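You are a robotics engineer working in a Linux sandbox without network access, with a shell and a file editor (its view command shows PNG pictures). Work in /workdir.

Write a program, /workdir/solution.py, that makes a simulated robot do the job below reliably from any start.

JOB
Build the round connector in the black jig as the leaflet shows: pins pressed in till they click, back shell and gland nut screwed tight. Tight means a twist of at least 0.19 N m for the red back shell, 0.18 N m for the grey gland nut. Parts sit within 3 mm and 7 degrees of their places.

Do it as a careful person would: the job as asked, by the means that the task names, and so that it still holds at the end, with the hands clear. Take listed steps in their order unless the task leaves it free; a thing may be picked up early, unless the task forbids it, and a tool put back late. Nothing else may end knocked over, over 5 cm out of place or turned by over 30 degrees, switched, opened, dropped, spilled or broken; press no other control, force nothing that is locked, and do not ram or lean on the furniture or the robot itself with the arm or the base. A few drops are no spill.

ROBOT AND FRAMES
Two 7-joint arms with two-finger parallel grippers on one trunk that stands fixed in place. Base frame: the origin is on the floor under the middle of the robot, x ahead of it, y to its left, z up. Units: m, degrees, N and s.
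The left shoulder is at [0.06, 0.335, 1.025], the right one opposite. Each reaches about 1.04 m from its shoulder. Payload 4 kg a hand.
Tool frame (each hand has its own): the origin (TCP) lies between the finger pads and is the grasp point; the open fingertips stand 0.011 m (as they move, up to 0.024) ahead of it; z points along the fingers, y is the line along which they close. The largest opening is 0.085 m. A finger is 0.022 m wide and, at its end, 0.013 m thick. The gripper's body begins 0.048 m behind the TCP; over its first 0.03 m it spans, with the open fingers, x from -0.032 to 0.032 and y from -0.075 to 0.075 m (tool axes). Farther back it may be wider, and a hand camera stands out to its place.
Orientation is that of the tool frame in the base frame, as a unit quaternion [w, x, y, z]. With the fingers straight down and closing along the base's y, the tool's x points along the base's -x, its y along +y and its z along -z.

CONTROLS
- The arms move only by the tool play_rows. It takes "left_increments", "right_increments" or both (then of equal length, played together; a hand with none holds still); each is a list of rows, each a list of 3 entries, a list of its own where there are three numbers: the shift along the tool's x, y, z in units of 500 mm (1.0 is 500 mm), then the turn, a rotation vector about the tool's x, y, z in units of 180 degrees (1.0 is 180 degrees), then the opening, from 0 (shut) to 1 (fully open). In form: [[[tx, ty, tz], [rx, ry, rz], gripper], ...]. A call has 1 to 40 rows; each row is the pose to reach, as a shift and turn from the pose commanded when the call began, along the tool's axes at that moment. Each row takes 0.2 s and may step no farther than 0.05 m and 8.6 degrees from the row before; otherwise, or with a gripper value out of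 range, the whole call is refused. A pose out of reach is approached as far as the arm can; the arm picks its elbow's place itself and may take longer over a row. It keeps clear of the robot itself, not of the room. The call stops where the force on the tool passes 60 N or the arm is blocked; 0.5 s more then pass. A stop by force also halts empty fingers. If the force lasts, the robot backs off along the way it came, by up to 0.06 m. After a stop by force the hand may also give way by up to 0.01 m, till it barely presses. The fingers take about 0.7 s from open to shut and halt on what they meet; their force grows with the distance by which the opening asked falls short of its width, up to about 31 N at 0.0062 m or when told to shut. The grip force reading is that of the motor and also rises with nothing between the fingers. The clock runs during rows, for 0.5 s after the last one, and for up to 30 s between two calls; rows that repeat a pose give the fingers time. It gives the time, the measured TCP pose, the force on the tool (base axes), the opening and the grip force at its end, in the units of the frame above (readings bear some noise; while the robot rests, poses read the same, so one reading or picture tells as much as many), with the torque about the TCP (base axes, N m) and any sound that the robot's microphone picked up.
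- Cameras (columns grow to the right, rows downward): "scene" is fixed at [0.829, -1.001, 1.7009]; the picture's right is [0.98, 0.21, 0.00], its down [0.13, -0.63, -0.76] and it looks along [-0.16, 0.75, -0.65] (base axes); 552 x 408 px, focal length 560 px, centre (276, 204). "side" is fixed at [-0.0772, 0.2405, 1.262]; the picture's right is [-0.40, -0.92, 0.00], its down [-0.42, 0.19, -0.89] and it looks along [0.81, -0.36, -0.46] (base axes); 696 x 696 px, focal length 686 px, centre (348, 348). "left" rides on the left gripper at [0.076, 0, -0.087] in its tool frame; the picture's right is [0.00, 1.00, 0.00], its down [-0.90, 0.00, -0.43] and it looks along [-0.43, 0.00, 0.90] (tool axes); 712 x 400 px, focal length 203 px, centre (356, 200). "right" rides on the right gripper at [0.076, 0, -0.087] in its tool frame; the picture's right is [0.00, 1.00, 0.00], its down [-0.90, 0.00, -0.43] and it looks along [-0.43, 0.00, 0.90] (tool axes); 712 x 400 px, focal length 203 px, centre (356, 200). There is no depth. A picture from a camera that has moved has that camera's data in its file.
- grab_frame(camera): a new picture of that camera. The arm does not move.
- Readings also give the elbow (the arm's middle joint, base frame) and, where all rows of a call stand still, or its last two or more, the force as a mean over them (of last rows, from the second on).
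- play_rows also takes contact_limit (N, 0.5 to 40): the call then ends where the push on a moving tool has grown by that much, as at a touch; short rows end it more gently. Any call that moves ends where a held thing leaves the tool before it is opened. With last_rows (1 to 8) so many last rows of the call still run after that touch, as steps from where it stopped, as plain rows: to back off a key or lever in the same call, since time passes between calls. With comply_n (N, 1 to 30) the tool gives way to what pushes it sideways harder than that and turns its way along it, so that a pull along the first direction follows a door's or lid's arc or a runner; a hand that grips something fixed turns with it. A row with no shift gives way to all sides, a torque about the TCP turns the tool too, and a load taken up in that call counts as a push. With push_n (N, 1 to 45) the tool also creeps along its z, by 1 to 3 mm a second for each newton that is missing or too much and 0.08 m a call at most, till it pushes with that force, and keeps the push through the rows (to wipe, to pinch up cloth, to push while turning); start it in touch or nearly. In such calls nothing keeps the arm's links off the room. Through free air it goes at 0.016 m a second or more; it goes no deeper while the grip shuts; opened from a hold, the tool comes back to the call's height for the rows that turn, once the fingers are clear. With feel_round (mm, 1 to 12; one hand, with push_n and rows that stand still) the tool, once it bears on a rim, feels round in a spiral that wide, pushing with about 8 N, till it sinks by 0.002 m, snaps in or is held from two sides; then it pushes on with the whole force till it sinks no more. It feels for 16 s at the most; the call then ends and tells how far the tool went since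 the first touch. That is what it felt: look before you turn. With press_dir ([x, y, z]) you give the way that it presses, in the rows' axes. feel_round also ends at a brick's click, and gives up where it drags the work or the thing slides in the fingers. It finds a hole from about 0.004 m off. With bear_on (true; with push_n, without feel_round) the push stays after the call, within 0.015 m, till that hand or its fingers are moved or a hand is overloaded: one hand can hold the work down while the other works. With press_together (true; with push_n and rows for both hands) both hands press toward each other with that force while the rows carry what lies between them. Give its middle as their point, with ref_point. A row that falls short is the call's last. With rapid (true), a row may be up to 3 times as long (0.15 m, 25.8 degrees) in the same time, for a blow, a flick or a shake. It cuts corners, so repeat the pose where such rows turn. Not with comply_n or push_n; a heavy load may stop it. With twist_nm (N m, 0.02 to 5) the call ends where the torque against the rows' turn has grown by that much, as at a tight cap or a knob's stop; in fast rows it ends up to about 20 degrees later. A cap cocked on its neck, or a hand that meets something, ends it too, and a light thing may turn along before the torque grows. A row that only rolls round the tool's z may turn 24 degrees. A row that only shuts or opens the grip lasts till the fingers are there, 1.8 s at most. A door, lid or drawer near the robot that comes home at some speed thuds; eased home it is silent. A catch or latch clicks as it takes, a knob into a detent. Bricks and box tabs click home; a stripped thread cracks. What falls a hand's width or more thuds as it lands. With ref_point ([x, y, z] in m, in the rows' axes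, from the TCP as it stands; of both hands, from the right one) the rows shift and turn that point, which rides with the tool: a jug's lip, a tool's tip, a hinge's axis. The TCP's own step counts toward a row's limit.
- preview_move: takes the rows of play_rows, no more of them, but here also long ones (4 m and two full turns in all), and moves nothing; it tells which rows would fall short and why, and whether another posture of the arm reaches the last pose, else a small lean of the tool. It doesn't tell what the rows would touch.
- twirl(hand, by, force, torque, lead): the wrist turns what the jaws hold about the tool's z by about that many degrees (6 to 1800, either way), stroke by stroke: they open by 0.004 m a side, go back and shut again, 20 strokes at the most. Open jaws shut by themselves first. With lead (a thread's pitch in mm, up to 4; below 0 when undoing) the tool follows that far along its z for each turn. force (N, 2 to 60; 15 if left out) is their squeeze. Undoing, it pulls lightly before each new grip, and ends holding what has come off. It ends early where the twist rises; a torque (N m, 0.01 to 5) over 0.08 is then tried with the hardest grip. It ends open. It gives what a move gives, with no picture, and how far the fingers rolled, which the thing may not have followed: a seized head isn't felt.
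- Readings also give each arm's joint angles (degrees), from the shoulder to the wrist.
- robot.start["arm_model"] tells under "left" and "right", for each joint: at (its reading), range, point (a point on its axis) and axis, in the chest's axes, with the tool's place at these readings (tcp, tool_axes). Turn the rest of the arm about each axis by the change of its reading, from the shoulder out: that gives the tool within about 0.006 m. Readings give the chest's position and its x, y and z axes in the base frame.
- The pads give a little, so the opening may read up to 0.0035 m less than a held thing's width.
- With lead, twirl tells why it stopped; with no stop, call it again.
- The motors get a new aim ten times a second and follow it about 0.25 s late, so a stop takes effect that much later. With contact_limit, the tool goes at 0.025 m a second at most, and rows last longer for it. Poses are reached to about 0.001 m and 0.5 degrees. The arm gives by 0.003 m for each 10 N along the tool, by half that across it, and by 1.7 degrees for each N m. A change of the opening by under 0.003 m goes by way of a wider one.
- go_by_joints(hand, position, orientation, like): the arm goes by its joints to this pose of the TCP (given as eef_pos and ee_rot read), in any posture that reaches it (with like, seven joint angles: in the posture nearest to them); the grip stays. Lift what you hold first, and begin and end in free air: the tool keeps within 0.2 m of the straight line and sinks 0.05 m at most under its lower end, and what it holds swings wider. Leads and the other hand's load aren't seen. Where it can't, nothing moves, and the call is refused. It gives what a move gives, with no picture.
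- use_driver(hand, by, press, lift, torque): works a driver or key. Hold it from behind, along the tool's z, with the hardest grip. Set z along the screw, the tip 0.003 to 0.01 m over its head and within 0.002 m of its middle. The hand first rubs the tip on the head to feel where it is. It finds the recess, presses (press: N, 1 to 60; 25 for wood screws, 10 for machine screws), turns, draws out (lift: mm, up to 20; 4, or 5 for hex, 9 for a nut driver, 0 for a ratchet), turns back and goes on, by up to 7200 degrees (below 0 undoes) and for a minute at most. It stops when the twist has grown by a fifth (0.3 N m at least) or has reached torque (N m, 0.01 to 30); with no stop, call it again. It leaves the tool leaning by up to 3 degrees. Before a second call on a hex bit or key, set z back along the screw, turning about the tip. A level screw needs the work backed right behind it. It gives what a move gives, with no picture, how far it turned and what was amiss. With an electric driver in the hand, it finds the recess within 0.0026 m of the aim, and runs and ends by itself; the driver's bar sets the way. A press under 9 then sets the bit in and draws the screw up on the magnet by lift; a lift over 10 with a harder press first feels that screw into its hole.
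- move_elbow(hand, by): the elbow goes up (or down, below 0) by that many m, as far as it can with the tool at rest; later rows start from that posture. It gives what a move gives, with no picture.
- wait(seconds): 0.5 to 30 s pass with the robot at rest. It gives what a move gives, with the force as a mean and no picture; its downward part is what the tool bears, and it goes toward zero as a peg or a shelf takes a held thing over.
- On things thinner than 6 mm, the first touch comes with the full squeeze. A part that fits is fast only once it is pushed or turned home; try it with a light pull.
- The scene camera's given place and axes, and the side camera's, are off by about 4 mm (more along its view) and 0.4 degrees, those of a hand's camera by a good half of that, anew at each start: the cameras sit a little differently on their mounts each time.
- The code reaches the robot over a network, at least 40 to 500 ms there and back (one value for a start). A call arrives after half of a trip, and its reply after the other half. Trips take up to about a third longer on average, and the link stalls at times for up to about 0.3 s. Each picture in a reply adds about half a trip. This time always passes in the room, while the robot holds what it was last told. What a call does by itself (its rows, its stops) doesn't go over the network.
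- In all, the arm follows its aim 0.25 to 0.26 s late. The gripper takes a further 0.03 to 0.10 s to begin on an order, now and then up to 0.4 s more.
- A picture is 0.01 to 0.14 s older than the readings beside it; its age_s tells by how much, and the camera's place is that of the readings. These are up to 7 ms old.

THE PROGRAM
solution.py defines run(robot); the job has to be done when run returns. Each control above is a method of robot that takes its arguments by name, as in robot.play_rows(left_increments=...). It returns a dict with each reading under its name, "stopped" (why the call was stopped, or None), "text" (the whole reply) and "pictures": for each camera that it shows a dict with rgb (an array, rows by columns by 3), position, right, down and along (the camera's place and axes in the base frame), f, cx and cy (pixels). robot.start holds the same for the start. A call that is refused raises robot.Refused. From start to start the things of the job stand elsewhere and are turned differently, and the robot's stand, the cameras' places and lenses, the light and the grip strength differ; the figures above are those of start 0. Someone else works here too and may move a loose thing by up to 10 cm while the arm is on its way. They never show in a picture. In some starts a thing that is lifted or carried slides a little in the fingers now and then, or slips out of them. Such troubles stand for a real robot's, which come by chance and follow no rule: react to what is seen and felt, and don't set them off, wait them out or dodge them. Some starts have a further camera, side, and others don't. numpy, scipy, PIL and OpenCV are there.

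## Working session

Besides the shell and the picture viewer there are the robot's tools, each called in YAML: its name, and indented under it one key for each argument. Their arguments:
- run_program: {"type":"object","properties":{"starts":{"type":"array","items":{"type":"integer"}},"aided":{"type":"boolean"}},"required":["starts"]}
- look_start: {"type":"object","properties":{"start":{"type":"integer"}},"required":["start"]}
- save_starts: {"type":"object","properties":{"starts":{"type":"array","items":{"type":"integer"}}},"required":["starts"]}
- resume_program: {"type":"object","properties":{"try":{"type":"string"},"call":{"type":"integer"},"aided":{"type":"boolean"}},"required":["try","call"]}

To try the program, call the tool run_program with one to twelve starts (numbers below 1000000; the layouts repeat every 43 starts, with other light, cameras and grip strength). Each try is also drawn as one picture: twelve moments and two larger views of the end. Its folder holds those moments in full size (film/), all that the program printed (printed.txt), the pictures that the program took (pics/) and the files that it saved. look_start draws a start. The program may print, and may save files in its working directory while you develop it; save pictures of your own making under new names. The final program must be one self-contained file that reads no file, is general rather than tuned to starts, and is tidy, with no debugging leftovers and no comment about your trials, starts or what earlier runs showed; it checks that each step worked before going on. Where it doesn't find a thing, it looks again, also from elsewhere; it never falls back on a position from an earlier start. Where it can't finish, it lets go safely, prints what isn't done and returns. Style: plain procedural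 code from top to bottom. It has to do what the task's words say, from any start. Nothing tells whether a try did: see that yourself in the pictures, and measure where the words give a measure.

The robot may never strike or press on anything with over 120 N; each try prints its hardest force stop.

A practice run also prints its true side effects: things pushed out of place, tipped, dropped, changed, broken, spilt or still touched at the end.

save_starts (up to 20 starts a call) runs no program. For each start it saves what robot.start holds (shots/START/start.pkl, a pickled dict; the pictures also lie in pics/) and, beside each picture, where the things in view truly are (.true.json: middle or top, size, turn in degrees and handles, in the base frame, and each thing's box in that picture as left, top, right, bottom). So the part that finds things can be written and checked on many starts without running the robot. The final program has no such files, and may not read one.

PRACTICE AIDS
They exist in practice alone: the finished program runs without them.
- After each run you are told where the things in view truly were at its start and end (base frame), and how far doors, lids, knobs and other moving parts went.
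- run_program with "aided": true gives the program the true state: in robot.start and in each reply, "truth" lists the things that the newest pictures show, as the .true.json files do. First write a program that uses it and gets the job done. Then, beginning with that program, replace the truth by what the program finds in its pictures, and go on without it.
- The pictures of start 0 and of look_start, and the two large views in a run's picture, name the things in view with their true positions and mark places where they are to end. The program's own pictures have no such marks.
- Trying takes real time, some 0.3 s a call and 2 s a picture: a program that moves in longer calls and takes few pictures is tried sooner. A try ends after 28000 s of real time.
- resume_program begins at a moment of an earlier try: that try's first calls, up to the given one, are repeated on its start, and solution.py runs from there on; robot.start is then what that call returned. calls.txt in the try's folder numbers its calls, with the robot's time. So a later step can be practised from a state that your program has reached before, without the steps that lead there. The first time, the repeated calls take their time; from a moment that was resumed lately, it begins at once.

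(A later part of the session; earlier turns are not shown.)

```bash
cd /workdir && cat src/a_head.py src/b_parts.py src/c_see.py
```

```text
"""Build the round connector in the black jig, in the order of the leaflet.

Every part is found in the pictures, measured closely with a hand camera, picked up,
measured again in the hand, set into its place by feel and checked before the next one.
Units are m, degrees and N. A pose is a 4 x 4 matrix; a part's frame has its origin in the
middle of its foot and z up.
"""
import cv2
import numpy as np
from scipy.ndimage import gaussian_filter, gaussian_filter1d
from scipy.spatial.transform import Rotation

HANDS = ("left", "right")
UP = np.array([0.0, 0.0, 1.0])
S = {}  # what the program knows of the robot and the bench


class Trouble(Exception):
    """A step did not work."""


# ---------------------------------------------------------------- poses

def frame(p=(0, 0, 0), R=None):
    T = np.eye(4)
    T[:3, 3] = p
    if R is not None:
        T[:3, :3] = R
    return T


def turn(axis, angle):
    return Rotation.from_euler(axis, angle, degrees=True).as_matrix()


def upright(p, yaw):
    return frame(p, turn("z", yaw))


def tool_pose(p, yaw, lean=0.0):
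    """Fingers down, turned by yaw; lean swings the camera's side of the hand upward."""
    return frame(p, turn("z", yaw) @ np.diag([-1.0, 1.0, -1.0]) @ turn("y", lean))


def shifted(T, d):
    return frame(T[:3, 3] + np.asarray(d, float), T[:3, :3])


def nudged(T, v):
    """T after a shift v[:3] and a turn v[3:] (radians), both in its own axes."""
    return T @ frame(v[:3], Rotation.from_rotvec(v[3:6]).as_matrix())


def carry(T, X):
    return X @ T[:3, :3].T + T[:3, 3]


def heading(T):
    """Yaw of a part or of the tool, read from its y axis."""
    return np.degrees(np.arctan2(-T[0, 1], T[1, 1]))


def leaning(T):
    """The tool's lean, as tool_pose takes it."""
    return np.degrees(np.arctan2(T[2, 0], -T[2, 2]))


def tilt_of(pose):
    """How far a part is from standing upright."""
    return np.degrees(np.arccos(np.clip(pose[2, 2], -1, 1)))


def wrap(angle, period=360.0):
    return (angle + period / 2) % period - period / 2


def along(angle):
    return np.array([np.cos(np.radians(angle)), np.sin(np.radians(angle)), 0.0])


def bearing(d):
    return np.degrees(np.arctan2(d[1], d[0]))


def apart(A, B):
    """Level distance between two poses."""
    return float(np.linalg.norm(A[:2, 3] - B[:2, 3]))


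# ---------------------------------------------------------------- the hand

CAMERA_AXES = np.array([[0.0, -0.9027, -0.4303], [1.0, 0.0, 0.0], [0.0, -0.4303, 0.9027]])
CAMERA = frame((0.0757, 0.0, -0.087), Rotation.from_matrix(CAMERA_AXES).as_matrix())
FULL_OPENING = 0.085


def fingertip(width):
    """How far the fingertips stand ahead of the TCP at this opening."""
    return np.sqrt(0.0575 ** 2 - (width / 2 - 0.0055) ** 2) - 0.0331


def box_corners(xs, ys, zs):
    return np.array([(x, y, z) for x in xs for y in ys for z in zs])


# ---------------------------------------------------------------- the parts

# Colour steps, seen going from outside an edge to inside it; ANY takes a step of any kind.
LIGHT, RED, WARM, GREEN, ANY = np.array([(.3, .5, .2), (1, 0, 0), (.7, 0, -.7), (-.7, .7, 0), (0, 0, 0)])
HOLES = [0.0145 * along(90 + 72 * k) for k in range(5)]  # the first takes the earth pin
FLANGE = [(.0298, -.0298), (.0298, .0298), (-.0298, .0298), (-.0298, -.018), (-.018, -.0298)]


def edge(points, tangents, step):
    return np.column_stack([points, tangents, np.tile(step, (len(points), 1))])


def arc(r, z, step, centre=(0, 0), start=0, end=360, n=32):
    angles = start + (np.arange(n) + 0.5) / n * (end - start)
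    points = [(centre[0], centre[1], z) + r * along(a) for a in angles]
    return edge(points, [along(a + 90) for a in angles], step)


def line(p, q, step, n=14):
    p, d = np.array(p, float), np.subtract(q, p)
    return edge(p + np.outer((np.arange(n) + 0.5) / n, d), np.tile(d / np.linalg.norm(d), (n, 1)), step)


def polygon(corners, z, step, gap, spacing=0.004):
    """The sides of a level polygon, leaving a gap at each corner."""
    corners = np.array([(x, y, z) for x, y in corners])
    sides = []
    for p, q in zip(corners, np.roll(corners, -1, axis=0)):
        length = np.linalg.norm(q - p)
        trim = (q - p) * gap / length
        sides.append(line(p + trim, q - trim, step, max(6, int(length / spacing))))
    return np.vstack(sides)


def belt(r, z, slope, step, phase):
    """Points round a thing at this height, with the normals of its surface."""
    outward = np.array([along(a) for a in phase + np.arange(0, 360, 6)])
    return edge(r * outward + z * UP, np.cos(slope) * outward + np.sin(slope) * UP, step)


def wall(r, bottom, top, step, n=10):
    return [belt(r, z, 0, step, 0) for z in np.linspace(bottom + 0.002, top - 0.002, n)]


def dome(r, z, across, up, step):
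    """A rounded edge that runs from radius r at height z that far in and up."""
    return [belt(r - across * (1 - np.cos(a)), z + up * np.sin(a), np.arctan2(across * np.sin(a), up * np.cos(a)), step, 3 * k)
            for k, a in enumerate(np.linspace(0.1, 1.2, 9))]


# The sharp edges that a hand camera sees on each kind of thing.
EDGES = {
    "jig": [polygon([(.046, -.046), (.046, .046), (-.046, .046), (-.046, -.046)], .030, -LIGHT, .007),
            arc(.0045, .031, WARM, (-.035, -.035))],
    "shell": [polygon(FLANGE, .026, ANY, .002), arc(.002, .026, WARM, (-.0214, -.0214), n=20),
              arc(.023, .0378, -LIGHT, start=-55, end=235, n=20), arc(.025, .0378, ANY, n=20)]
             + [arc(.002, .026, -LIGHT, (x * .0242, y * .0242), n=16) for x, y in ((1, 1), (1, -1), (-1, 1))],
    "insert": [arc(.0226, .026, RED, start=-55, end=235), line((-.01, -.019, .026), (.01, -.019, .026), RED, 8),
               arc(.00715, .026, GREEN, HOLES[0], n=20), arc(.00415, .0255, -RED, HOLES[0], n=14)]
              + [arc(.0033, .0255, -RED, hole, n=14) for hole in HOLES[1:]],
    "earth": [arc(.0052, .0655, ANY, n=24), arc(.0022, .066, ANY, n=12), arc(.0054, .046, GREEN, n=20),
              arc(.0037, .003, ANY, n=16)],
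    "brass": [arc(.0044, .063, WARM, n=24), arc(.0023, .063, -RED, n=12), arc(.0047, .043, ANY, n=20),
              arc(.003, .0025, ANY, n=16)],
    "spacer": [arc(.0225, .012, LIGHT)] + [arc(.0062, .012, -LIGHT, hole, n=16) for hole in HOLES],
    "back": [arc(.0296, .050, WARM), arc(.0114, .0753, -RED), arc(.015, .0753, RED)],
    "seal": [arc(.0109, .022, ANY), arc(.0062, .022, -LIGHT, n=20), arc(.0109, .0008, -LIGHT)],
    "ring": [arc(.0149, .0115, WARM), arc(.0112, .0115, -WARM), arc(.0149, 0, WARM)],
    "nut": [arc(.0081, .0262, ANY, n=64), arc(.0204, 0, ANY)],
}
EDGES = {kind: np.vstack(edges) for kind, edges in EDGES.items()}

# The round sides, whose outline depends on where the camera is.
SIDES = {
    "earth": wall(.0037, .002, .046, ANY, 6) + wall(.0054, .046, .066, GREEN),
    "brass": wall(.003, .002, .043, ANY, 6) + wall(.0047, .043, .063, WARM),
    "back": wall(.0292, 0, .050, WARM),
    "seal": wall(.011, 0, .022, -LIGHT),
    "nut": wall(.0204, 0, .017, ANY, 3) + dome(.0204, .017, .0095, .0113, ANY),
}
SIDES = {kind: np.vstack(sides) for kind, sides in SIDES.items()}

# What a fallen part may show besides: the edges of its underside, and more of its sides.
UNDERSIDES = {
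    "shell": [polygon(FLANGE, .020, ANY, .002), arc(.025, 0, LIGHT), arc(.022, 0, -LIGHT)],
    "insert": [arc(.0226, 0, RED, start=-55, end=235), line((-.01, -.019, 0), (.01, -.019, 0), RED, 8),
               arc(.004, 0, -RED, HOLES[0], n=14)] + [arc(.0033, 0, -RED, hole, n=14) for hole in HOLES[1:]],
    "spacer": [arc(.0225, 0, LIGHT)] + [arc(.0062, 0, -LIGHT, hole, n=16) for hole in HOLES],
    "back": [arc(.0292, 0, WARM), arc(.026, 0, -RED)],
    "seal": [arc(.0062, 0, -LIGHT, n=20)],
    "ring": [arc(.0112, 0, -WARM)],
    "nut": [arc(.016, 0, -LIGHT)],
}
FLANKS = {
    "shell": wall(.025, 0, .020, ANY, 5) + wall(.025, .026, .038, ANY, 3),
    "insert": wall(.0225, 0, .026, RED),
    "spacer": wall(.0225, 0, .012, WARM, 5),
    "back": wall(.015, .064, .076, WARM, 4),
    "ring": wall(.0149, 0, .0115, WARM, 5),
    "nut": wall(.0204, 0, .017, ANY, 6),
}

# Each kind as a stack of cylinders: radius, bottom and top.
BODIES = {
    "jig": [(.046, 0, .030)],
    "shell": [(.025, 0, .0378), (.030, .020, .026)],
    "insert": [(.019, 0, .0255)],
    "earth": [(.0037, 0, .046), (.0052, .046, .0655)],
    "brass": [(.003, 0, .043), (.0046, .043, .063)],
    "slab": [(.2, 0, .049)],  # the rack, as it hides its pins
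    "spacer": [(.0225, 0, .012)],
    "back": [(.029, 0, .050), (.015, .050, .0753)],
    "seal": [(.0108, 0, .022)],
    "ring": [(.0149, 0, .0115)],
    "nut": [(.0205, 0, .018), (.014, .018, .026)],
}

for kind in set(EDGES) - {"jig"}:
    EDGES["fallen " + kind] = np.vstack([EDGES[kind]] + UNDERSIDES.get(kind, []))
    SIDES["fallen " + kind] = np.vstack([SIDES.get(kind, np.empty((0, 9)))] + FLANKS.get(kind, []))
    BODIES["fallen " + kind] = BODIES[kind]

# The turn after which a thing looks the same again; round things are left out.
PERIOD = {"jig": 360, "shell": 360, "insert": 360, "spacer": 72}


def kind_of(name):
    return name.split()[0]


def height_of(kind):
    return max(top for _, _, top in BODIES[kind])


def heights(kind, pose):
    """The heights of the lowest and the highest point of a part."""
    ends = [pose[2, 3] + z * pose[2, 2] + side * r * np.hypot(pose[2, 0], pose[2, 1])
            for r, bottom, top in BODIES[kind] for z in (bottom, top) for side in (1, -1)]
    ends = np.r_[ends, carry(pose, EDGES["fallen " + kind][:, :3])[:, 2]]
    return ends.min(), ends.max()
# ---------------------------------------------------------------- pictures

def make_view(camera, picture, reading):
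    """A picture with its camera's pose; for a hand camera also the tool's pose and opening."""
    axes = np.array([picture["right"], picture["down"], picture["along"]], float).T
    pose = frame(picture["position"], Rotation.from_matrix(axes).as_matrix())
    view = {"camera": camera, "rgb": np.asarray(picture["rgb"], np.float32)[..., :3], "pose": pose,
            "f": picture["f"], "centre": np.array([picture["cx"], picture["cy"]]) - 0.5}
    view["clear"] = np.ones(view["rgb"].shape[:2], np.float32)
    if camera in HANDS:
        seen = (pose @ np.linalg.inv(CAMERA))[:3, 3] - np.array(reading[camera + "_eef_pos"])
        S["offsets"][camera].append(seen)
        view["pose"] = shifted(pose, -np.median(S["offsets"][camera], axis=0))
        view["tool"] = view["pose"] @ np.linalg.inv(CAMERA)
        mask_hand(view, reading[camera + "_width"])
    return view


def camera_pose(view, mount=None):
    if view["camera"] not in HANDS:
        return view["pose"]
    return nudged(view["pose"], S["mount"][view["camera"]] if mount is None else mount)


def project(view, X, mount=None):
    """Pixels of base points; those behind the camera land far outside."""
    T = camera_pose(view, mount)
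    q = (X - T[:3, 3]) @ T[:3, :3]
    return q[..., :2] / np.maximum(q[..., 2:], 1e-4) * view["f"] + view["centre"]


def sample(image, uv):
    uv = np.clip(uv, -9, 2000).astype(np.float32)
    flat = uv.reshape(-1, 1, 2) if uv.ndim != 3 else uv
    out = cv2.remap(image, flat[..., 0], flat[..., 1], cv2.INTER_LINEAR)
    return out.reshape(uv.shape[:-1] + image.shape[2:])


def mask_hand(view, width):
    """Blank the pixels that show the hand itself."""
    tip, y = fingertip(width), width / 2
    for side in (1, -1):
        for box in (((-0.012, 0.012), (y, y + 0.017), (tip - 0.040, tip + 0.001)),
                    ((-0.020, 0.020), (y, y + 0.036), (tip - 0.058, tip - 0.034)),
                    ((-0.022, 0.022), (0.0, 0.080), (-0.080, -0.046)),
                    ((-0.018, 0.018), (y + 0.02, 0.080), (-0.080, tip - 0.036))):
            corners = box_corners(*box) * (1, side, 1)
            uv = np.round(project(view, carry(view["tool"], corners))).astype(np.int32)
            cv2.fillConvexPoly(view["clear"], cv2.convexHull(uv), 0.0)


# ---------------------------------------------------------------- finding things by colour

def ramp(x, low, high):
    return np.clip((x - low) / (high - low), 0, 1)


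def colour_maps(view):
    """How well each pixel fits each colour, judged against the blue of the bench."""
    if "maps" not in view:
        log = np.log(view["rgb"] + 4)
        blue = (log[..., 2] - log[..., 0] > 0.3) & (log[..., 2] - log[..., 1] > 0.08) & (log[..., 2] > 4.3)
        if blue.mean() < 0.005:
            view["clear"] = view["clear"] * 0
            blue[:] = True
        log = log - np.median(log[blue], axis=0)
        g, a, b = log[..., 1], log[..., 0] - log[..., 1], log[..., 2] - log[..., 1]
        view["maps"] = {
            "bench": ramp(a - b, 0.2, 0.1) * ramp(g, -0.9, -0.6),
            "black": ramp(g, -0.5, -0.8) * ramp(np.abs(a - 0.15), 0.45, 0.3) * ramp(b, -0.6, -0.4),
            "orange": ramp(a, 0.5, 0.7) * ramp(b, -0.35, -0.5),
            "red": ramp(a, 0.5, 0.75) * ramp(b, -0.45, -0.3),
            "yellow": ramp(b, -0.35, -0.6) * ramp(a, 0.05, 0.2) * ramp(a, 0.7, 0.55),
            "green": ramp(a, -0.1, -0.35) * ramp(b, -0.3, -0.5),
            "white": ramp(g, 0.1, 0.25) * ramp(a - b, 0.26, 0.36) * ramp(a - b, 0.75, 0.6),
            "paper": ramp(g, -0.2, 0.05) * ramp(a - b, 0.3, 0.4) * ramp(a - b, 0.75, 0.6),
            "grey": ramp(a - b, 0.12, 0.22) * ramp(a - b, 0.6, 0.45) * ramp(g, -0.8, -0.55),
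            "dark": ramp(g, -0.15, -0.5),
        }
    return view["maps"]


def floor_plan(centre, half, cell):
    xs = np.arange(centre[0] - half[0], centre[0] + half[0], cell)
    ys = np.arange(centre[1] - half[1], centre[1] + half[1], cell)
    x, y = np.meshgrid(xs, ys)
    return {"points": np.dstack([x, y, 0 * x]), "cell": cell, "layers": {}}


def layer(plan, views, colour, z, best=False):
    """A colour's map over the level plane at z: the views' mean, or the most that any shows."""
    key = (colour, z, best)
    if key not in plan["layers"]:
        X = plan["points"] + z * UP
        total, weights, most = 0.0, 0.0, 0.0
        for view in views:
            maps = colour_maps(view)
            uv = project(view, X)
            ray = camera_pose(view)[:3, 3] - X
            clear = sample(view["clear"], uv)
            weight = clear * np.minimum(view["f"] * np.maximum(ray[..., 2], 0) / (ray ** 2).sum(-1), 700)
            value = sample(maps[colour], uv)
            total, weights, most = total + weight * value, weights + weight, np.maximum(most, clear * value)
        plan["layers"][key] = (most if best else total / (weights + 10)).astype(np.float32)
    return plan["layers"][key]


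def band(r0, r1):
    r, a = np.meshgrid(np.linspace(r0, r1, 8), np.radians(np.arange(0, 360, 5)))
    return np.column_stack([(r * np.cos(a)).ravel(), (r * np.sin(a)).ravel()])


def strip(xs, ys):
    return np.array([(x, y) for x in xs for y in ys])


# Each entry: colour, height, whether one view is enough, where on the thing, weight.
LOOKS = {
    "jig": [("black", 0.028, False, band(0.010, 0.042), 0.8), ("bench", 0.028, True, band(0.070, 0.076), 0.2)],
    "back": [("red", 0.040, False, band(0.005, 0.027), 0.8), ("bench", 0.040, True, band(0.035, 0.040), 0.2)],
    "insert": [("orange", 0.022, False, band(0.003, 0.020), 0.8), ("bench", 0.022, True, band(0.027, 0.032), 0.2)],
    "spacer": [("white", 0.012, False, band(0.0, 0.007), 0.5), ("white", 0.012, False, band(0.008, 0.021), 0.4),
               ("bench", 0.012, True, band(0.027, 0.032), 0.6), ("white", 0.012, False, band(0.027, 0.034), -0.5),
               ("bench", 0.010, False, band(0.0, 0.020), -0.3)],
    "ring": [("yellow", 0.009, False, band(0.011, 0.015), 1.0), ("bench", 0.010, True, band(0.020, 0.025), 0.3),
             ("yellow", 0.009, False, band(0.020, 0.026), -0.5)],
    "shell": [("grey", 0.026, False, band(0.024, 0.030), 0.7), ("dark", 0.026, False, band(0.0, 0.016), 0.4),
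              ("bench", 0.026, True, band(0.045, 0.049), 0.3), ("grey", 0.026, False, band(0.044, 0.052), -0.4),
              ("bench", 0.026, False, band(0.022, 0.029), -0.4)],
    "nut": [("grey", 0.022, False, band(0.010, 0.018), 0.5), ("dark", 0.026, False, band(0.0, 0.005), 0.3),
            ("bench", 0.022, True, band(0.025, 0.030), 0.4), ("grey", 0.022, False, band(0.026, 0.032), -0.4),
            ("bench", 0.018, False, band(0.0, 0.017), -0.4)],
    "seal": [("black", 0.014, False, band(0.0, 0.009), 0.7), ("bench", 0.014, True, band(0.016, 0.021), 0.4),
             ("black", 0.014, False, band(0.020, 0.028), -0.7)],
    "earth": [("green", 0.062, False, band(0.0, 0.005), 1.0), ("green", 0.062, False, band(0.011, 0.018), -1.0)],
    "brass": [("yellow", 0.062, False, band(0.0, 0.005), 1.0), ("yellow", 0.062, False, band(0.011, 0.018), -1.0)],
    "rack": [("bench", 0.040, False, strip(np.linspace(-0.08, 0.08, 40), (-0.015, 0, 0.015)), -0.5),
             ("yellow", 0.060, False, strip((-0.068, -0.034, 0.034, 0.068), (-0.002, 0, 0.002)), 1.0)],
    "leaflet": [("paper", 0.010, False, strip(np.linspace(-0.2, 0.2, 50), (-0.089,)), 0.3),
                ("paper", 0.090, False, strip(np.linspace(-0.2, 0.2, 50), (-0.043,)), 0.2),
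                ("paper", 0.170, False, strip(np.linspace(-0.2, 0.2, 50), (0.003,)), 0.2),
                ("bench", 0.0, True, strip(np.linspace(-0.2, 0.2, 50), (-0.105, -0.112)), 0.3),
                ("bench", 0.010, True, strip(np.linspace(-0.2, 0.2, 50), (-0.089,)), -0.3),
                ("bench", 0.010, True, strip((-0.225, -0.217, 0.217, 0.225), (-0.089,)), 0.15),
                ("bench", 0.010, True, strip((-0.203, -0.195, 0.195, 0.203), (-0.089,)), -0.15)],
}


def score_map(plan, views, kind, yaw=0.0):
    score = 0.0
    for colour, height, best, where, weight in LOOKS[kind]:
        cells = np.round(where @ turn("z", yaw)[:2, :2].T / plan["cell"]).astype(int)
        n = np.abs(cells).max()
        kernel = np.zeros((2 * n + 1, 2 * n + 1), np.float32)
        np.add.at(kernel, (cells[:, 1] + n, cells[:, 0] + n), weight / len(cells))
        image = layer(plan, views, colour, S["bench"] + height, best)
        score = score + cv2.filter2D(image, -1, kernel, borderType=cv2.BORDER_CONSTANT)
    return score


def best_spot(plan, views, kind, allowed, yaws=(0.0,)):
    """The pose on the bench that looks most like this kind of thing, and its score."""
    best = (None, -np.inf)
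    for yaw in yaws:
        score = np.where(allowed, score_map(plan, views, kind, yaw), -9)
        cell = np.unravel_index(score.argmax(), score.shape)
        if score[cell] > best[1]:
            best = (upright(plan["points"][cell] + S["bench"] * UP, yaw), float(score[cell]))
    return best


def bench_height(views):
    """The level at which the views agree best on where the blue top is."""
    plan = floor_plan((0.65, -0.1), (0.55, 0.7), 0.006)
    levels, errors = np.arange(0.60, 0.90, 0.005), []
    for z in levels:
        uvs = [project(view, plan["points"] + z * UP) for view in views]
        blue = np.array([sample(colour_maps(v)["bench"], uv) for v, uv in zip(views, uvs)])
        clear = np.array([sample(v["clear"], uv) for v, uv in zip(views, uvs)])
        mean = (blue * clear).sum(0) / (clear.sum(0) + 1e-6)
        errors.append((clear * (blue - mean) ** 2).sum() / (clear * blue).sum())
    return float(levels[np.argmin(errors)])


def bench_outline(views):
    """Corners of the blue top."""
    plan = floor_plan((0.65, -0.1), (0.7, 0.9), 0.005)
    blue = (layer(plan, views, "bench", S["bench"]) > 0.45).astype(np.uint8)
    count, labels, stats, _ = cv2.connectedComponentsWithStats(cv2.morphologyEx(blue, cv2.MORPH_OPEN, np.ones((5, 5))))
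    if count < 2:
        raise Trouble("the bench is not in sight")
    top = plan["points"][labels == 1 + stats[1:, cv2.CC_STAT_AREA].argmax()][:, :2]
    (x, y), size, yaw = cv2.minAreaRect(top.astype(np.float32))
    return upright((x, y, S["bench"]), yaw), np.array(size) / 2


def inside_bench(X):
    """How far these points lie inside the bench's edge."""
    pose, half = S["outline"]
    return (half - np.abs(carry(np.linalg.inv(pose), X)[..., :2])).min(-1)
```

```bash
cd /workdir && cat src/d_fit.py src/e_move.py
```

```text
# ---------------------------------------------------------------- measuring things by their edges

def hidden_by(kind, pose, eye, X):
    """Which of these base points that thing hides from the eye."""
    inverse = np.linalg.inv(pose)
    p, e = carry(inverse, X), carry(inverse, eye)
    d = e - p
    rise = np.where(np.abs(d[:, 2]) < 1e-6, 1e-6, d[:, 2])
    nearest = -(p[:, :2] * d[:, :2]).sum(1) / ((d[:, :2] ** 2).sum(1) + 1e-12)
    hidden = np.zeros(len(X), bool)
    for r, bottom, top in BODIES[kind]:
        first, last = np.clip(np.sort([(bottom + 2e-4 - p[:, 2]) / rise, (top - 2e-4 - p[:, 2]) / rise], axis=0), 0, 1)
        closest = p + np.clip(nearest, first, last)[:, None] * d
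        hidden |= (last > first) & (np.hypot(closest[:, 0], closest[:, 1]) < r - 1e-4)
    return hidden


def contour(surface, eye):
    """Edge points where the line of sight grazes a round surface."""
    ray = eye - surface[:, :3]
    ray /= np.linalg.norm(ray, axis=1, keepdims=True)
    grazed = np.abs((ray * surface[:, 3:6]).sum(1)) < 0.04
    return np.column_stack([surface[:, :3], np.cross(ray, surface[:, 3:6]), surface[:, 6:]])[grazed]


def outline(kind, pose, view, covers=()):
    """The edges of a thing at this pose that the view shows, in the thing's frame."""
    eye = camera_pose(view)[:3, 3]
    rows, seen_from = EDGES[kind].copy(), carry(np.linalg.inv(pose), eye)
    rows[rows[:, 2] > seen_from[2], 3:6] *= -1
    if kind in SIDES:
        rows = np.vstack([rows, contour(SIDES[kind], seen_from)])
    X = carry(pose, rows[:, :3])
    shown = ~hidden_by(kind, pose, eye, X)
    for other, where in covers:
        shown &= ~hidden_by(other, where, eye, X)
    uv = project(view, X)
    for offset in ((2, 2), (2, -2), (-2, 2), (-2, -2)):
        shown &= sample(view["clear"], uv + offset) > 0.99
    spacing = 2.5 if kind.startswith("fallen") else 0.01
    return rows[shown][np.unique(np.round(uv[shown] / spacing) @ (1e6, 1), return_index=True)[1]]


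def normals(view, pose, rows):
    """Pixels of edge points, and the directions in which the edges' insides lie."""
    uv = project(view, carry(pose, rows[:, :3]))
    t = project(view, carry(pose, rows[:, :3] + 1e-4 * rows[:, 3:6])) - uv
    return uv, t[:, ::-1] * (1, -1) / (np.linalg.norm(t, axis=1, keepdims=True) + 1e-12)


def step_strength(slope, rows):
    """How well colour slopes (..., points, 3) fit the steps that these edge points expect."""
    steps = rows[:, 6:9]
    return np.where(steps.any(1), (slope * steps).sum(-1), 0.6 * np.linalg.norm(slope, axis=-1))


def trace(view, pose, rows, reach):
    """Seek each edge across its line: where it is found, its direction, its weight and its offset."""
    uv, n = normals(view, pose, rows)
    s = np.arange(-reach - 2, reach + 2.01, 0.25)
    sideways = n[:, ::-1] * (0.8, -0.8)
    profile = sum(sample(view["rgb"], uv + k * sideways + s[:, None, None] * n) for k in (-1, 0, 1)) / 3
    g = step_strength(4 * gaussian_filter1d(profile, 2.4, axis=0, order=1), rows)
    peak = (g[1:-1] > g[2:]) & (g[1:-1] >= g[:-2]) & (np.abs(s[1:-1, None]) <= reach)
    score = np.where(peak, g[1:-1] * np.exp(-0.5 * (s[1:-1, None] / reach) ** 2), 0)
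    k, i = score.argmax(0) + 1, np.arange(len(rows))
    before, top, after = g[k - 1, i], g[k, i], g[k + 1, i]
    found = score.max(0) > 2
    offset = found * (s[k] + 0.125 * (before - after) / np.minimum(before - 2 * top + after, -1e-6))
    return uv + n * offset[:, None], n, found * np.minimum(1, top / 8), offset


def match(kind, pose, views, covers=()):
    """The share of a thing's edges that lie where this pose puts them."""
    good, count = 0.0, 0
    for view in views:
        rows = outline(kind, pose, view, covers)
        if len(rows):
            _, _, weight, offset = trace(view, pose, rows, 2.0)
            good += (weight * np.exp(-0.5 * (offset / 0.7) ** 2)).sum()
        count += max(len(rows), 0.3 * len(EDGES[kind]))
    return good / count


def ring_share(pose, views):
    """The share of the green ring on the insert's top that the best view shows; a half if none faces the top."""
    shares = []
    for view in views:
        eye = carry(np.linalg.inv(pose), camera_pose(view)[:3, 3]) - 0.026 * UP
        if eye[2] > 0.5 * np.linalg.norm(eye):
            ring, face = (np.log(sample(view["rgb"], project(view, carry(pose, arc(r, .026, ANY, centre)[:, :3]))) + 4)
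                          for r, centre in ((.006, HOLES[0]), (.003, (0, 0))))
            greener = (ring - np.median(face, axis=0)) @ (-1, 1, 0)
            shares.append(np.mean((greener > 0.25) & (ring[:, 1] > ring[:, 2] + 0.1)))
    return max(shares, default=0.5)


def top_up(name, pose, views):
    """False for an insert that shows no green ring: by its edges alone it looks the same upside down."""
    return name != "insert" or ring_share(pose, views) > 0.3


def fit(kind, guess, views, spread, pivot=None, covers=(), start=None, mount=False, reaches=(4, 3, 2, 1.5, 1.5)):
    """The pose near guess whose edges fit the views best, and how well they fit.

    spread tells how far it may shift (m) and turn (degrees) in the axes of pivot.
    With mount, the place of the views' camera on its hand is fitted too.
    """
    pivot = guess if pivot is None else pivot
    inside = np.linalg.inv(pivot) @ guess
    hand = views[0]["camera"]
    scale = np.r_[spread[:3], np.radians(spread[3:]), [0.003] * 3, np.radians([0.4] * 3)]
    count = 12 if mount else 6
    v = np.zeros(12)
    if start is not None:
        offset = np.linalg.inv(pivot) @ start @ np.linalg.inv(inside)
        v[:6] = np.r_[offset[:3, 3], Rotation.from_matrix(offset[:3, :3]).as_rotvec()] / scale[:6]

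    def place(v):
        return nudged(pivot, v[:6] * scale[:6]) @ inside

    def misses(v, seen):
        pose, seat = place(v), v[6:] * scale[6:] if mount else None
        return np.concatenate([((project(view, carry(pose, X), seat) - uv) * n).sum(1) for view, X, uv, n, _ in seen])

    for reach in reaches:
        shown = [(view, outline(kind, place(v), view, covers)) for view in views]
        seen = [(view, rows[:, :3]) + trace(view, place(v), rows, reach)[:3] for view, rows in shown if len(rows)]
        if not seen:
            return guess, 0.0
        weight = np.concatenate([entry[4] for entry in seen])
        for repeat in range(4):
            miss = misses(v, seen)
            J = np.column_stack([(misses(v + 0.01 * e, seen) - miss) / 0.01 for e in np.eye(12)[:count]])
            w = weight / (1 + (miss / max(0.4, reach / (2 + repeat))) ** 2)
            v[:count] -= np.linalg.solve(J.T @ (J * w[:, None]) + np.eye(count), J.T @ (w * miss) + v[:count])
        if mount:
            S["mount"][hand] = v[6:] * scale[6:]
    return place(v), match(kind, place(v), views, covers)


def slopes(view, blur):
    """The picture's slopes along its rows and its columns."""
    if ("slopes", blur) not in view:
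        soft = cv2.GaussianBlur(view["rgb"], (0, 0), blur)
        view["slopes", blur] = [cv2.Sobel(soft, -1, 1 - k, k) * blur / 8 for k in (0, 1)]
    return view["slopes", blur]


def scan(kind, poses, shifts, views, covers=(), blur=1.0):
    """For each pose the shift at which the pictures' slopes fit its edges best, best first."""
    found = []
    for pose in poses:
        score = np.zeros(len(shifts))
        for view in views:
            rows = outline(kind, pose, view, covers)
            if len(rows):
                n = normals(view, pose, rows)[1]
                uv = project(view, carry(pose, rows[:, :3]) + shifts[:, None])
                slope = sum(sample(image, uv) * n[:, k, None] for k, image in enumerate(slopes(view, blur)))
                score += np.tanh(step_strength(slope, rows) / 10).mean(1)
        if score.any():
            found.append((score.max(), shifted(pose, shifts[score.argmax()])))
    return [pose for _, pose in sorted(found, key=lambda entry: -entry[0])]


STANDING = (0.01, 0.01, 1e-5, 0.01, 0.01, 10)


def measure(kind, guess, views, span=0.006, any_yaw=False, spread=STANDING, covers=()):
    """The pose of an upright thing that stands within span of guess, and how well it fits."""
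    steps = np.arange(-span, span + 1e-6, 0.001)
    yaws = np.arange(0, PERIOD.get(kind, 1), 4) if any_yaw else [0]
    starts = []
    for pose in scan(kind, [guess @ upright((0, 0, 0), yaw) for yaw in yaws], box_corners(steps, steps, [0]),
                     views[-1:], covers):
        if len(starts) < 5 and all(abs(wrap(heading(pose) - heading(other))) > 30 for other in starts):
            starts.append(pose)
    if kind not in PERIOD:
        spread = spread[:5] + (0.01,)
    fits = [fit(kind, pose, views, spread, covers=covers) for pose in starts]
    return max(fits, key=lambda entry: entry[1], default=(guess, 0.0))

# ---------------------------------------------------------------- the robot's controls

def ask(control, **arguments):
    try:
        reply = getattr(S["robot"], control)(**arguments)
    except S["robot"].Refused as refusal:
        raise Trouble("the robot refused: %s" % refusal)
    if "left_eef_pos" in reply:
        S["now"] = reply
    S["heard"] += str(reply.get("heard", ""))
    return reply


def tool(hand):
    w, x, y, z = S["now"][hand + "_ee_rot"]
    return frame(S["now"][hand + "_eef_pos"], Rotation.from_quat([x, y, z, w]).as_matrix())


def snap(camera):
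    return make_view(camera, ask("grab_frame", camera=camera)["pictures"][camera], S["now"])


def offset(A, B):
    """The shift (m) and the turn (degrees) that lead from A to B, in A's axes."""
    D = np.linalg.inv(A) @ B
    return D[:3, 3], Rotation.from_matrix(D[:3, :3]).as_rotvec(degrees=True)


def between(A, B, stride):
    shift, rotation = offset(A, B)
    n = int(max(np.linalg.norm(shift) / stride, np.linalg.norm(rotation) / 8.4)) + 1
    return [nudged(A, np.r_[shift, np.radians(rotation)] * k / n) for k in range(1, n + 1)]


def row(hand, shift, rotation):
    return [(shift / 0.5).tolist(), (rotation / 180).tolist(), S["opening"][hand] / FULL_OPENING]


def glide(hand, poses, stride=0.048, rest=0, **options):
    """Lead the tool straight from pose to pose. Returns why it stopped, or None."""
    while poses:
        here = tool(hand)
        poses = [T for A, B in zip([here] + poses, poses) for T in between(A, B, stride)]
        moves = [offset(here, T) for T in poses]
        n = 1
        while n < min(len(moves), 40 - rest) and np.linalg.norm(moves[n][1] - moves[n - 1][1]) < 8.5:
            n += 1
        poses = poses[n:]
        rows = [row(hand, *move) for move in moves[:n]]
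        rows += rows[-1:] * (0 if poses else rest)
        stopped = ask("play_rows", **{hand + "_increments": rows}, **options)["stopped"]
        if stopped:
            return stopped
    return None


def stay(hand, count, **options):
    return ask("play_rows", **{hand + "_increments": [row(hand, np.zeros(3), np.zeros(3))] * count}, **options)


def set_opening(hand, width):
    """Open or shut the fingers; returns the opening that they reach."""
    S["opening"][hand] = float(np.clip(width, 0, FULL_OPENING))
    return stay(hand, 2)[hand + "_width"]


def settle(hand, T, within=0.0004, point=(0, 0, 0)):
    """Correct the tool's pose until this point of it is where T puts it."""
    for _ in range(4):
        here = tool(hand)
        miss = np.linalg.norm(carry(here, np.array(point)) - carry(T, np.array(point)))
        if miss < within and np.linalg.norm(offset(here, T)[1]) < 1000 * within:
            break
        glide(hand, [T], stride=0.02, rest=1)


# ---------------------------------------------------------------- reach and room

UPPER_ARM, FOREARM, WRIST = 0.421, 0.315, 0.3095  # the last from the middle of the wrist to the TCP
NEAREST, FARTHEST = 0.262, 0.730  # of the wrist from the shoulder
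SIDE = {"left": 1, "right": -1}
BLOCKS = {"jig": [(.046, .046, .031), (.068, .010, .006)], "shell": [(.030, .030, .026)], "rack": [(.085, .022, .050)]}


def shoulder(hand):
    return np.array(S["now"]["chest position"]) + (0.06, 0.335 * SIDE[hand], 0)


def arm_line(hand, T):
    return T[:3, 3] - WRIST * T[:3, 2] - shoulder(hand)


def wrist_roll(hand, T):
    """How far the tool's yaw is from the middle of the wrist's range."""
    return wrap(heading(T) - bearing(arm_line(hand, T)) - 168 * SIDE[hand])


def strain(hand, T):
    """0 for an easy pose, more near the arm's limits, infinite beyond them. The elbow is taken to be up."""
    d = arm_line(hand, T)
    length = np.linalg.norm(d)
    if not NEAREST - 0.001 < length < FARTHEST + 0.001:
        return np.inf
    dip = np.arccos((FOREARM ** 2 + length ** 2 - UPPER_ARM ** 2) / (2 * FOREARM * length)) - np.arcsin(d[2] / length)
    R = (turn("z", bearing(d)) @ turn("y", np.degrees(dip) + 90)).T @ T[:3, :3]
    swing, bend, roll = Rotation.from_matrix(R).as_euler("ZYZ", degrees=True)
    loads = np.array([(length - 0.69) / (FARTHEST - 0.69 + 0.001), (0.33 - length) / (0.33 - NEAREST + 0.001),
                      (abs(wrap(roll + 168 * SIDE[hand])) - 100) / 50, (abs(swing) - 80) / 40, (bend - 100) / 14, (22 - bend) / 12])
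    return np.inf if loads.max() > 1 else float((np.maximum(loads, 0) ** 2).sum())


def within_reach(hand, T):
    """T moved level toward or away from the shoulder as far as the arm needs."""
    d = arm_line(hand, T)
    length = np.clip(np.linalg.norm(d), NEAREST, FARTHEST)
    return shifted(T, along(bearing(d)) * (np.sqrt(max(length ** 2 - d[2] ** 2, 0)) - np.hypot(d[0], d[1])))


def hand_balls(hand, T, width):
    """Balls (x, y, z, radius) that fill the hand and the forearm."""
    tip, y = fingertip(width), width / 2
    balls = [(0, 0, -0.11, 0.042), (0.082, 0, -0.096, 0.021), (0.057, -0.015, -0.151, 0.03), (0.057, 0.04, -0.151, 0.03)]
    balls += [(0, 0, -z, 0.048) for z in (0.16, 0.21, 0.26, WRIST)]
    for s in (1, -1):
        balls += [(x, s * (y + 0.007), tip - z, 0.008) for x in (-0.004, 0.004) for z in (0.007, 0.018, 0.030)]
        balls += [(0, s * (y + 0.017), tip - 0.052, 0.019), (0, s * (0.046 + 0.2 * y), -0.075, 0.021), (0, s * 0.02, -0.068, 0.022)]
    balls = np.array(balls)
    balls[:, :3] = carry(T, balls[:, :3])
    d = arm_line(hand, T)
    forearm = [np.r_[shoulder(hand) + d * (1 - back / np.linalg.norm(d)), 0.05] for back in (0.08, 0.16)]
    return np.vstack([balls, forearm])


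def part_balls(name, pose):
    """Balls that fill a part."""
    balls = []
    for r, bottom, top in BODIES[kind_of(name)]:
        r = 0.04 if name == "shell" and bottom else r
        size = min(r, (top - bottom) / 2, 0.008)
        for z in (bottom + size, top - size):
            balls += [np.r_[(r - size) * along(a) + z * UP, size + 0.001] for a in range(0, 360, 45)]
    balls = np.array(balls)
    balls[:, :3] = carry(pose, balls[:, :3])
    return balls


def gaps(X, skip=()):
    """How far these points are from the nearest thing on the bench."""
    found = [np.ones(X.shape[:-1])]
    for name, pose in S["things"].items():
        if name in skip:
            continue
        x, y, z = np.moveaxis(carry(np.linalg.inv(pose), X), -1, 0)
        if name == "leaflet":
            found += [np.max([np.abs(x) - 0.212, 0.5 * z - 0.866 * (y + 0.098), z - 0.266], axis=0), 0.16 - y]
        outside = [(np.abs(x) - a, np.abs(y) - b, -0.01 - z, z - h) for a, b, h in BLOCKS.get(name, ())]
        outside += [(np.hypot(x, y) - r, bottom - z, z - top) for r, bottom, top in BODIES.get(kind_of(name), ())]
        found += [np.linalg.norm(np.maximum(d, 0), axis=0) + np.minimum(np.max(d, axis=0), 0) for d in outside]
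    return np.min(found, axis=0)


def room(balls, skip=()):
    """The least gap between a set of balls and the things on the bench."""
    return (gaps(balls[..., :3], skip) - balls[..., 3]).min(-1)


def room_at(hand, T, lifts=0.0):
    """The least gap round the hand and what it holds, with the tool at T or that much higher."""
    balls, skip = hand_balls(hand, T, max(S["opening"][hand], S["now"][hand + "_width"])), ()
    if S["held"]:
        balls, skip = np.vstack([balls, part_balls(S["held"]["name"], T @ S["held"]["pose"])]), (S["held"]["name"],)
    balls = balls + np.multiply.outer(lifts, (0, 0, 1, 0))[..., None, :]
    return np.minimum(room(balls, skip), (balls[..., 2] - balls[..., 3]).min(-1) - S["bench"] + 0.005)


def crossing(hand, A, B, bow, rolled):
    """Poses from A, where the wrist has about that roll, to B. It rolls by way of the middle of its range, upright if need be."""
    turned = (wrist_roll(hand, B) - rolled - wrap(wrist_roll(hand, A) - rolled)
              + bearing(arm_line(hand, B)) - bearing(arm_line(hand, A)))
    shift, leans = B[:3, 3] - A[:3, 3], np.array([leaning(A), leaning(B)])
    for knots, turns, dips in (((0, 1), (0, 1), leans), ((0, 0.25, 0.75, 1), (0, 0, 1, 1), (leans[0], 0, 0, leans[1]))):
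        rates = np.hypot(np.diff(turns) * turned, np.diff(dips)) / np.diff(knots)
        n = int(max((np.linalg.norm(shift) + np.linalg.norm(bow)) / pace(), rates.max() / 7.8)) + 1
        way = [within_reach(hand, tool_pose(A[:3, 3] + t * shift + np.sin(np.pi * t) * bow,
                                            heading(A) + turned * np.interp(t, knots, turns), np.interp(t, knots, dips)))
               for t in np.linspace(0, 1, n + 1)]
        if np.abs(leans).max() < 10 or all(strain(hand, T) < np.inf for T in way):
            break
    return way


def pace():
    """The longest step of a row: what is held goes slowly."""
    return 0.02 if S["held"] else 0.044


def raised(hand, way, wanted):
    """A way lifted as far as it takes to keep the wanted gap, and the gap that it does keep."""
    lifts = np.r_[np.arange(0, 0.06, 0.005), np.arange(0.06, 0.25, 0.015)]
    free = np.array([np.minimum.accumulate(room_at(hand, T, lifts)[::-1])[::-1] for T in way])
    needed = lifts[(free >= np.minimum(wanted, free[:, -1:])).argmax(1)]
    run = np.r_[0, np.cumsum([apart(A, B) + 0.003 for A, B in zip(way, way[1:])])]
    needed = (needed - 1.2 * np.maximum(0, np.abs(run[:, None] - run) - 1.1 * np.diff(run).max())).max(1)
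    return [within_reach(hand, shifted(T, lift * UP)) for T, lift in zip(way, needed)], min(wanted, free[:, -1].min())


def drawback(way):
    """What speaks against a way: its length and height, and how near the bench's edge a held part would end if it fell."""
    X, held = np.array([T[:3, 3] for T in way]), S["held"]
    if not held:
        return X[:, 2].mean() + 0.2 * np.linalg.norm(np.diff(X[:, :2], axis=0), axis=1).sum()
    fall = np.array([[max(heights(kind_of(held["name"]), T @ held["pose"])[0] - S["bench"] - 0.01, 0)] for T in way])
    outward = (X - S["things"]["jig"][:3, 3]) * (1, 1, 0)
    end = X + 1.5 * fall * outward / (np.linalg.norm(outward, axis=1, keepdims=True) + 0.01)
    return 0.01 * (np.exp(-np.maximum(inside_bench(end), 0) / (fall[:, 0] + 0.012)) + 2 * fall[:, 0] + 0.015).sum()


def route(hand, goal):
    """A way to goal that keeps clear of everything known.

    So that a fall does little, a held part stays low and may come at the jig from a side where the bench is wide.
    """
    here, held, jig = tool(hand), S["held"], S["things"].get("jig", goal)
    far = apart(here, goal) > 0.03 or np.linalg.norm(offset(here, goal)[1]) > 20
    wanted = (0.011 if held else 0.016) if far else min(0.01, room_at(hand, here), room_at(hand, goal)) - 0.001
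    level = (min if held else max)(here[2, 3], goal[2, 3])
    A, B = (shifted(T, min(level - T[2, 3], 0.1) * UP) for T in (here, goal))
    gates, ways = [], []
    if held and held["name"] in LOOSE and apart(goal, jig) < 0.05 < apart(here, goal):
        gates = [shifted(B, 0.12 * along(side)) for side in range(0, 360, 30)]
    for gate in [B] + [gate for gate in gates if strain(hand, gate) < 1]:
        across = along(bearing(gate[:3, 3] - A[:3, 3]) + 90)
        for bow in (0, 0.07, -0.07, 0.035, -0.035)[:1 if apart(A, gate) < 0.08 else 5 if gate is B else 3]:
            way = crossing(hand, A, gate, bow * across, -SIDE[hand] * S["now"][hand + "_joint angles"][6])
            if gate is not B:
                way += crossing(hand, gate, B, np.zeros(3), wrist_roll(hand, gate))[1:]
            ways.append(raised(hand, way, wanted))
    way, gap = min(ways, key=lambda entry: drawback(entry[0]) - 20 * entry[1])
    if gap < min(wanted, 0, room_at(hand, here, 0.2) - 0.002):
        raise Trouble("there is no free way for the hand")
    return way + [within_reach(hand, shifted(goal, z * UP)) for z in np.arange(way[-1][2, 3] - goal[2, 3], 0, -pace())] + [goal]


def reachable(hand, goal, *further):
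    """Whether there is a free way to goal, and the arm can follow it and then go on through the further poses."""
    try:
        way = route(hand, goal)
    except Trouble:
        return False
    for T in further:
        way += crossing(hand, way[-1], T, np.zeros(3), wrist_roll(hand, way[-1]))[1:]
    rows, last = [], np.zeros(3)
    for T in way[::-(len(way) // 40 + 1)][::-1]:
        shift, rotation = offset(tool(hand), T)
        long_way = rotation * (1 - 360 / max(np.linalg.norm(rotation), 1e-6))
        last = min(rotation, long_way, key=lambda option: np.linalg.norm(option - last))
        rows.append(row(hand, shift, last))
    return "fall short" not in ask("preview_move", **{hand + "_increments": rows})["text"]


def unwind(hand):
    """Bring the arm back to its usual posture, high over the bench."""
    here = tool(hand)
    glide(hand, [within_reach(hand, shifted(here, z * UP)) for z in np.arange(0, S["bench"] + 0.35 - here[2, 3], 0.02)])
    poses = [tool_pose(shoulder(hand) + distance * along(direction) + 0.06 * UP, direction + 180)
             for distance in (0.5, 0.42, 0.34) for direction in range(-45, 46, 15)]
    for T in sorted(poses, key=lambda T: apart(T, tool(hand)) - 3 * min(room_at(hand, T), 0.15))[:6]:
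        x, y, z, w = Rotation.from_matrix(T[:3, :3]).as_quat()
        try:
            ask("go_by_joints", hand=hand, position=T[:3, 3].tolist(), orientation=[w, x, y, z],
                like=[wrap(180 - heading(T)), 20, 0, 85, 0, 75, 0])
            return
        except Trouble:
            continue


def travel(hand, goal, rest=2, within=0.006):
    """Go to goal through free air."""
    for attempt in range(3):
        if attempt == 2 or abs(S["now"][hand + "_joint angles"][4]) > 100 and S["now"][hand + "_joint angles"][5] < 0:
            unwind(hand)
        stopped = glide(hand, route(hand, goal), stride=pace() + 0.004, rest=rest)
        if stopped:
            raise Trouble("the arm was stopped on its way: " + stopped)
        if close_to(tool(hand), goal, within, 500 * within):
            return
    raise Trouble("the arm does not reach")


def close_to(A, B, distance, angle):
    shift, rotation = offset(A, B)
    return np.linalg.norm(shift) < distance and np.linalg.norm(rotation) < angle


def park(hand):
    """Take the hand up and aside."""
    at = shoulder(hand) + 0.33 * along(50 * SIDE[hand]) + 0.03 * UP
    if np.linalg.norm(tool(hand)[:3, 3] - at) > 0.03:
        roll = np.clip(wrist_roll(hand, tool(hand)), -120, 120)
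        travel(hand, tool_pose(at, (50 + 168) * SIDE[hand] + roll), rest=0, within=0.05)


def other(hand):
    return HANDS[hand == "left"]


def use(hand):
    """Make way for this hand, and free a shoulder that is turned the wrong way round."""
    if S["busy"] != hand:
        park(other(hand))
        S["busy"] = hand
    if S["now"][hand + "_joint angles"][1] < 0:
        unwind(hand)
```

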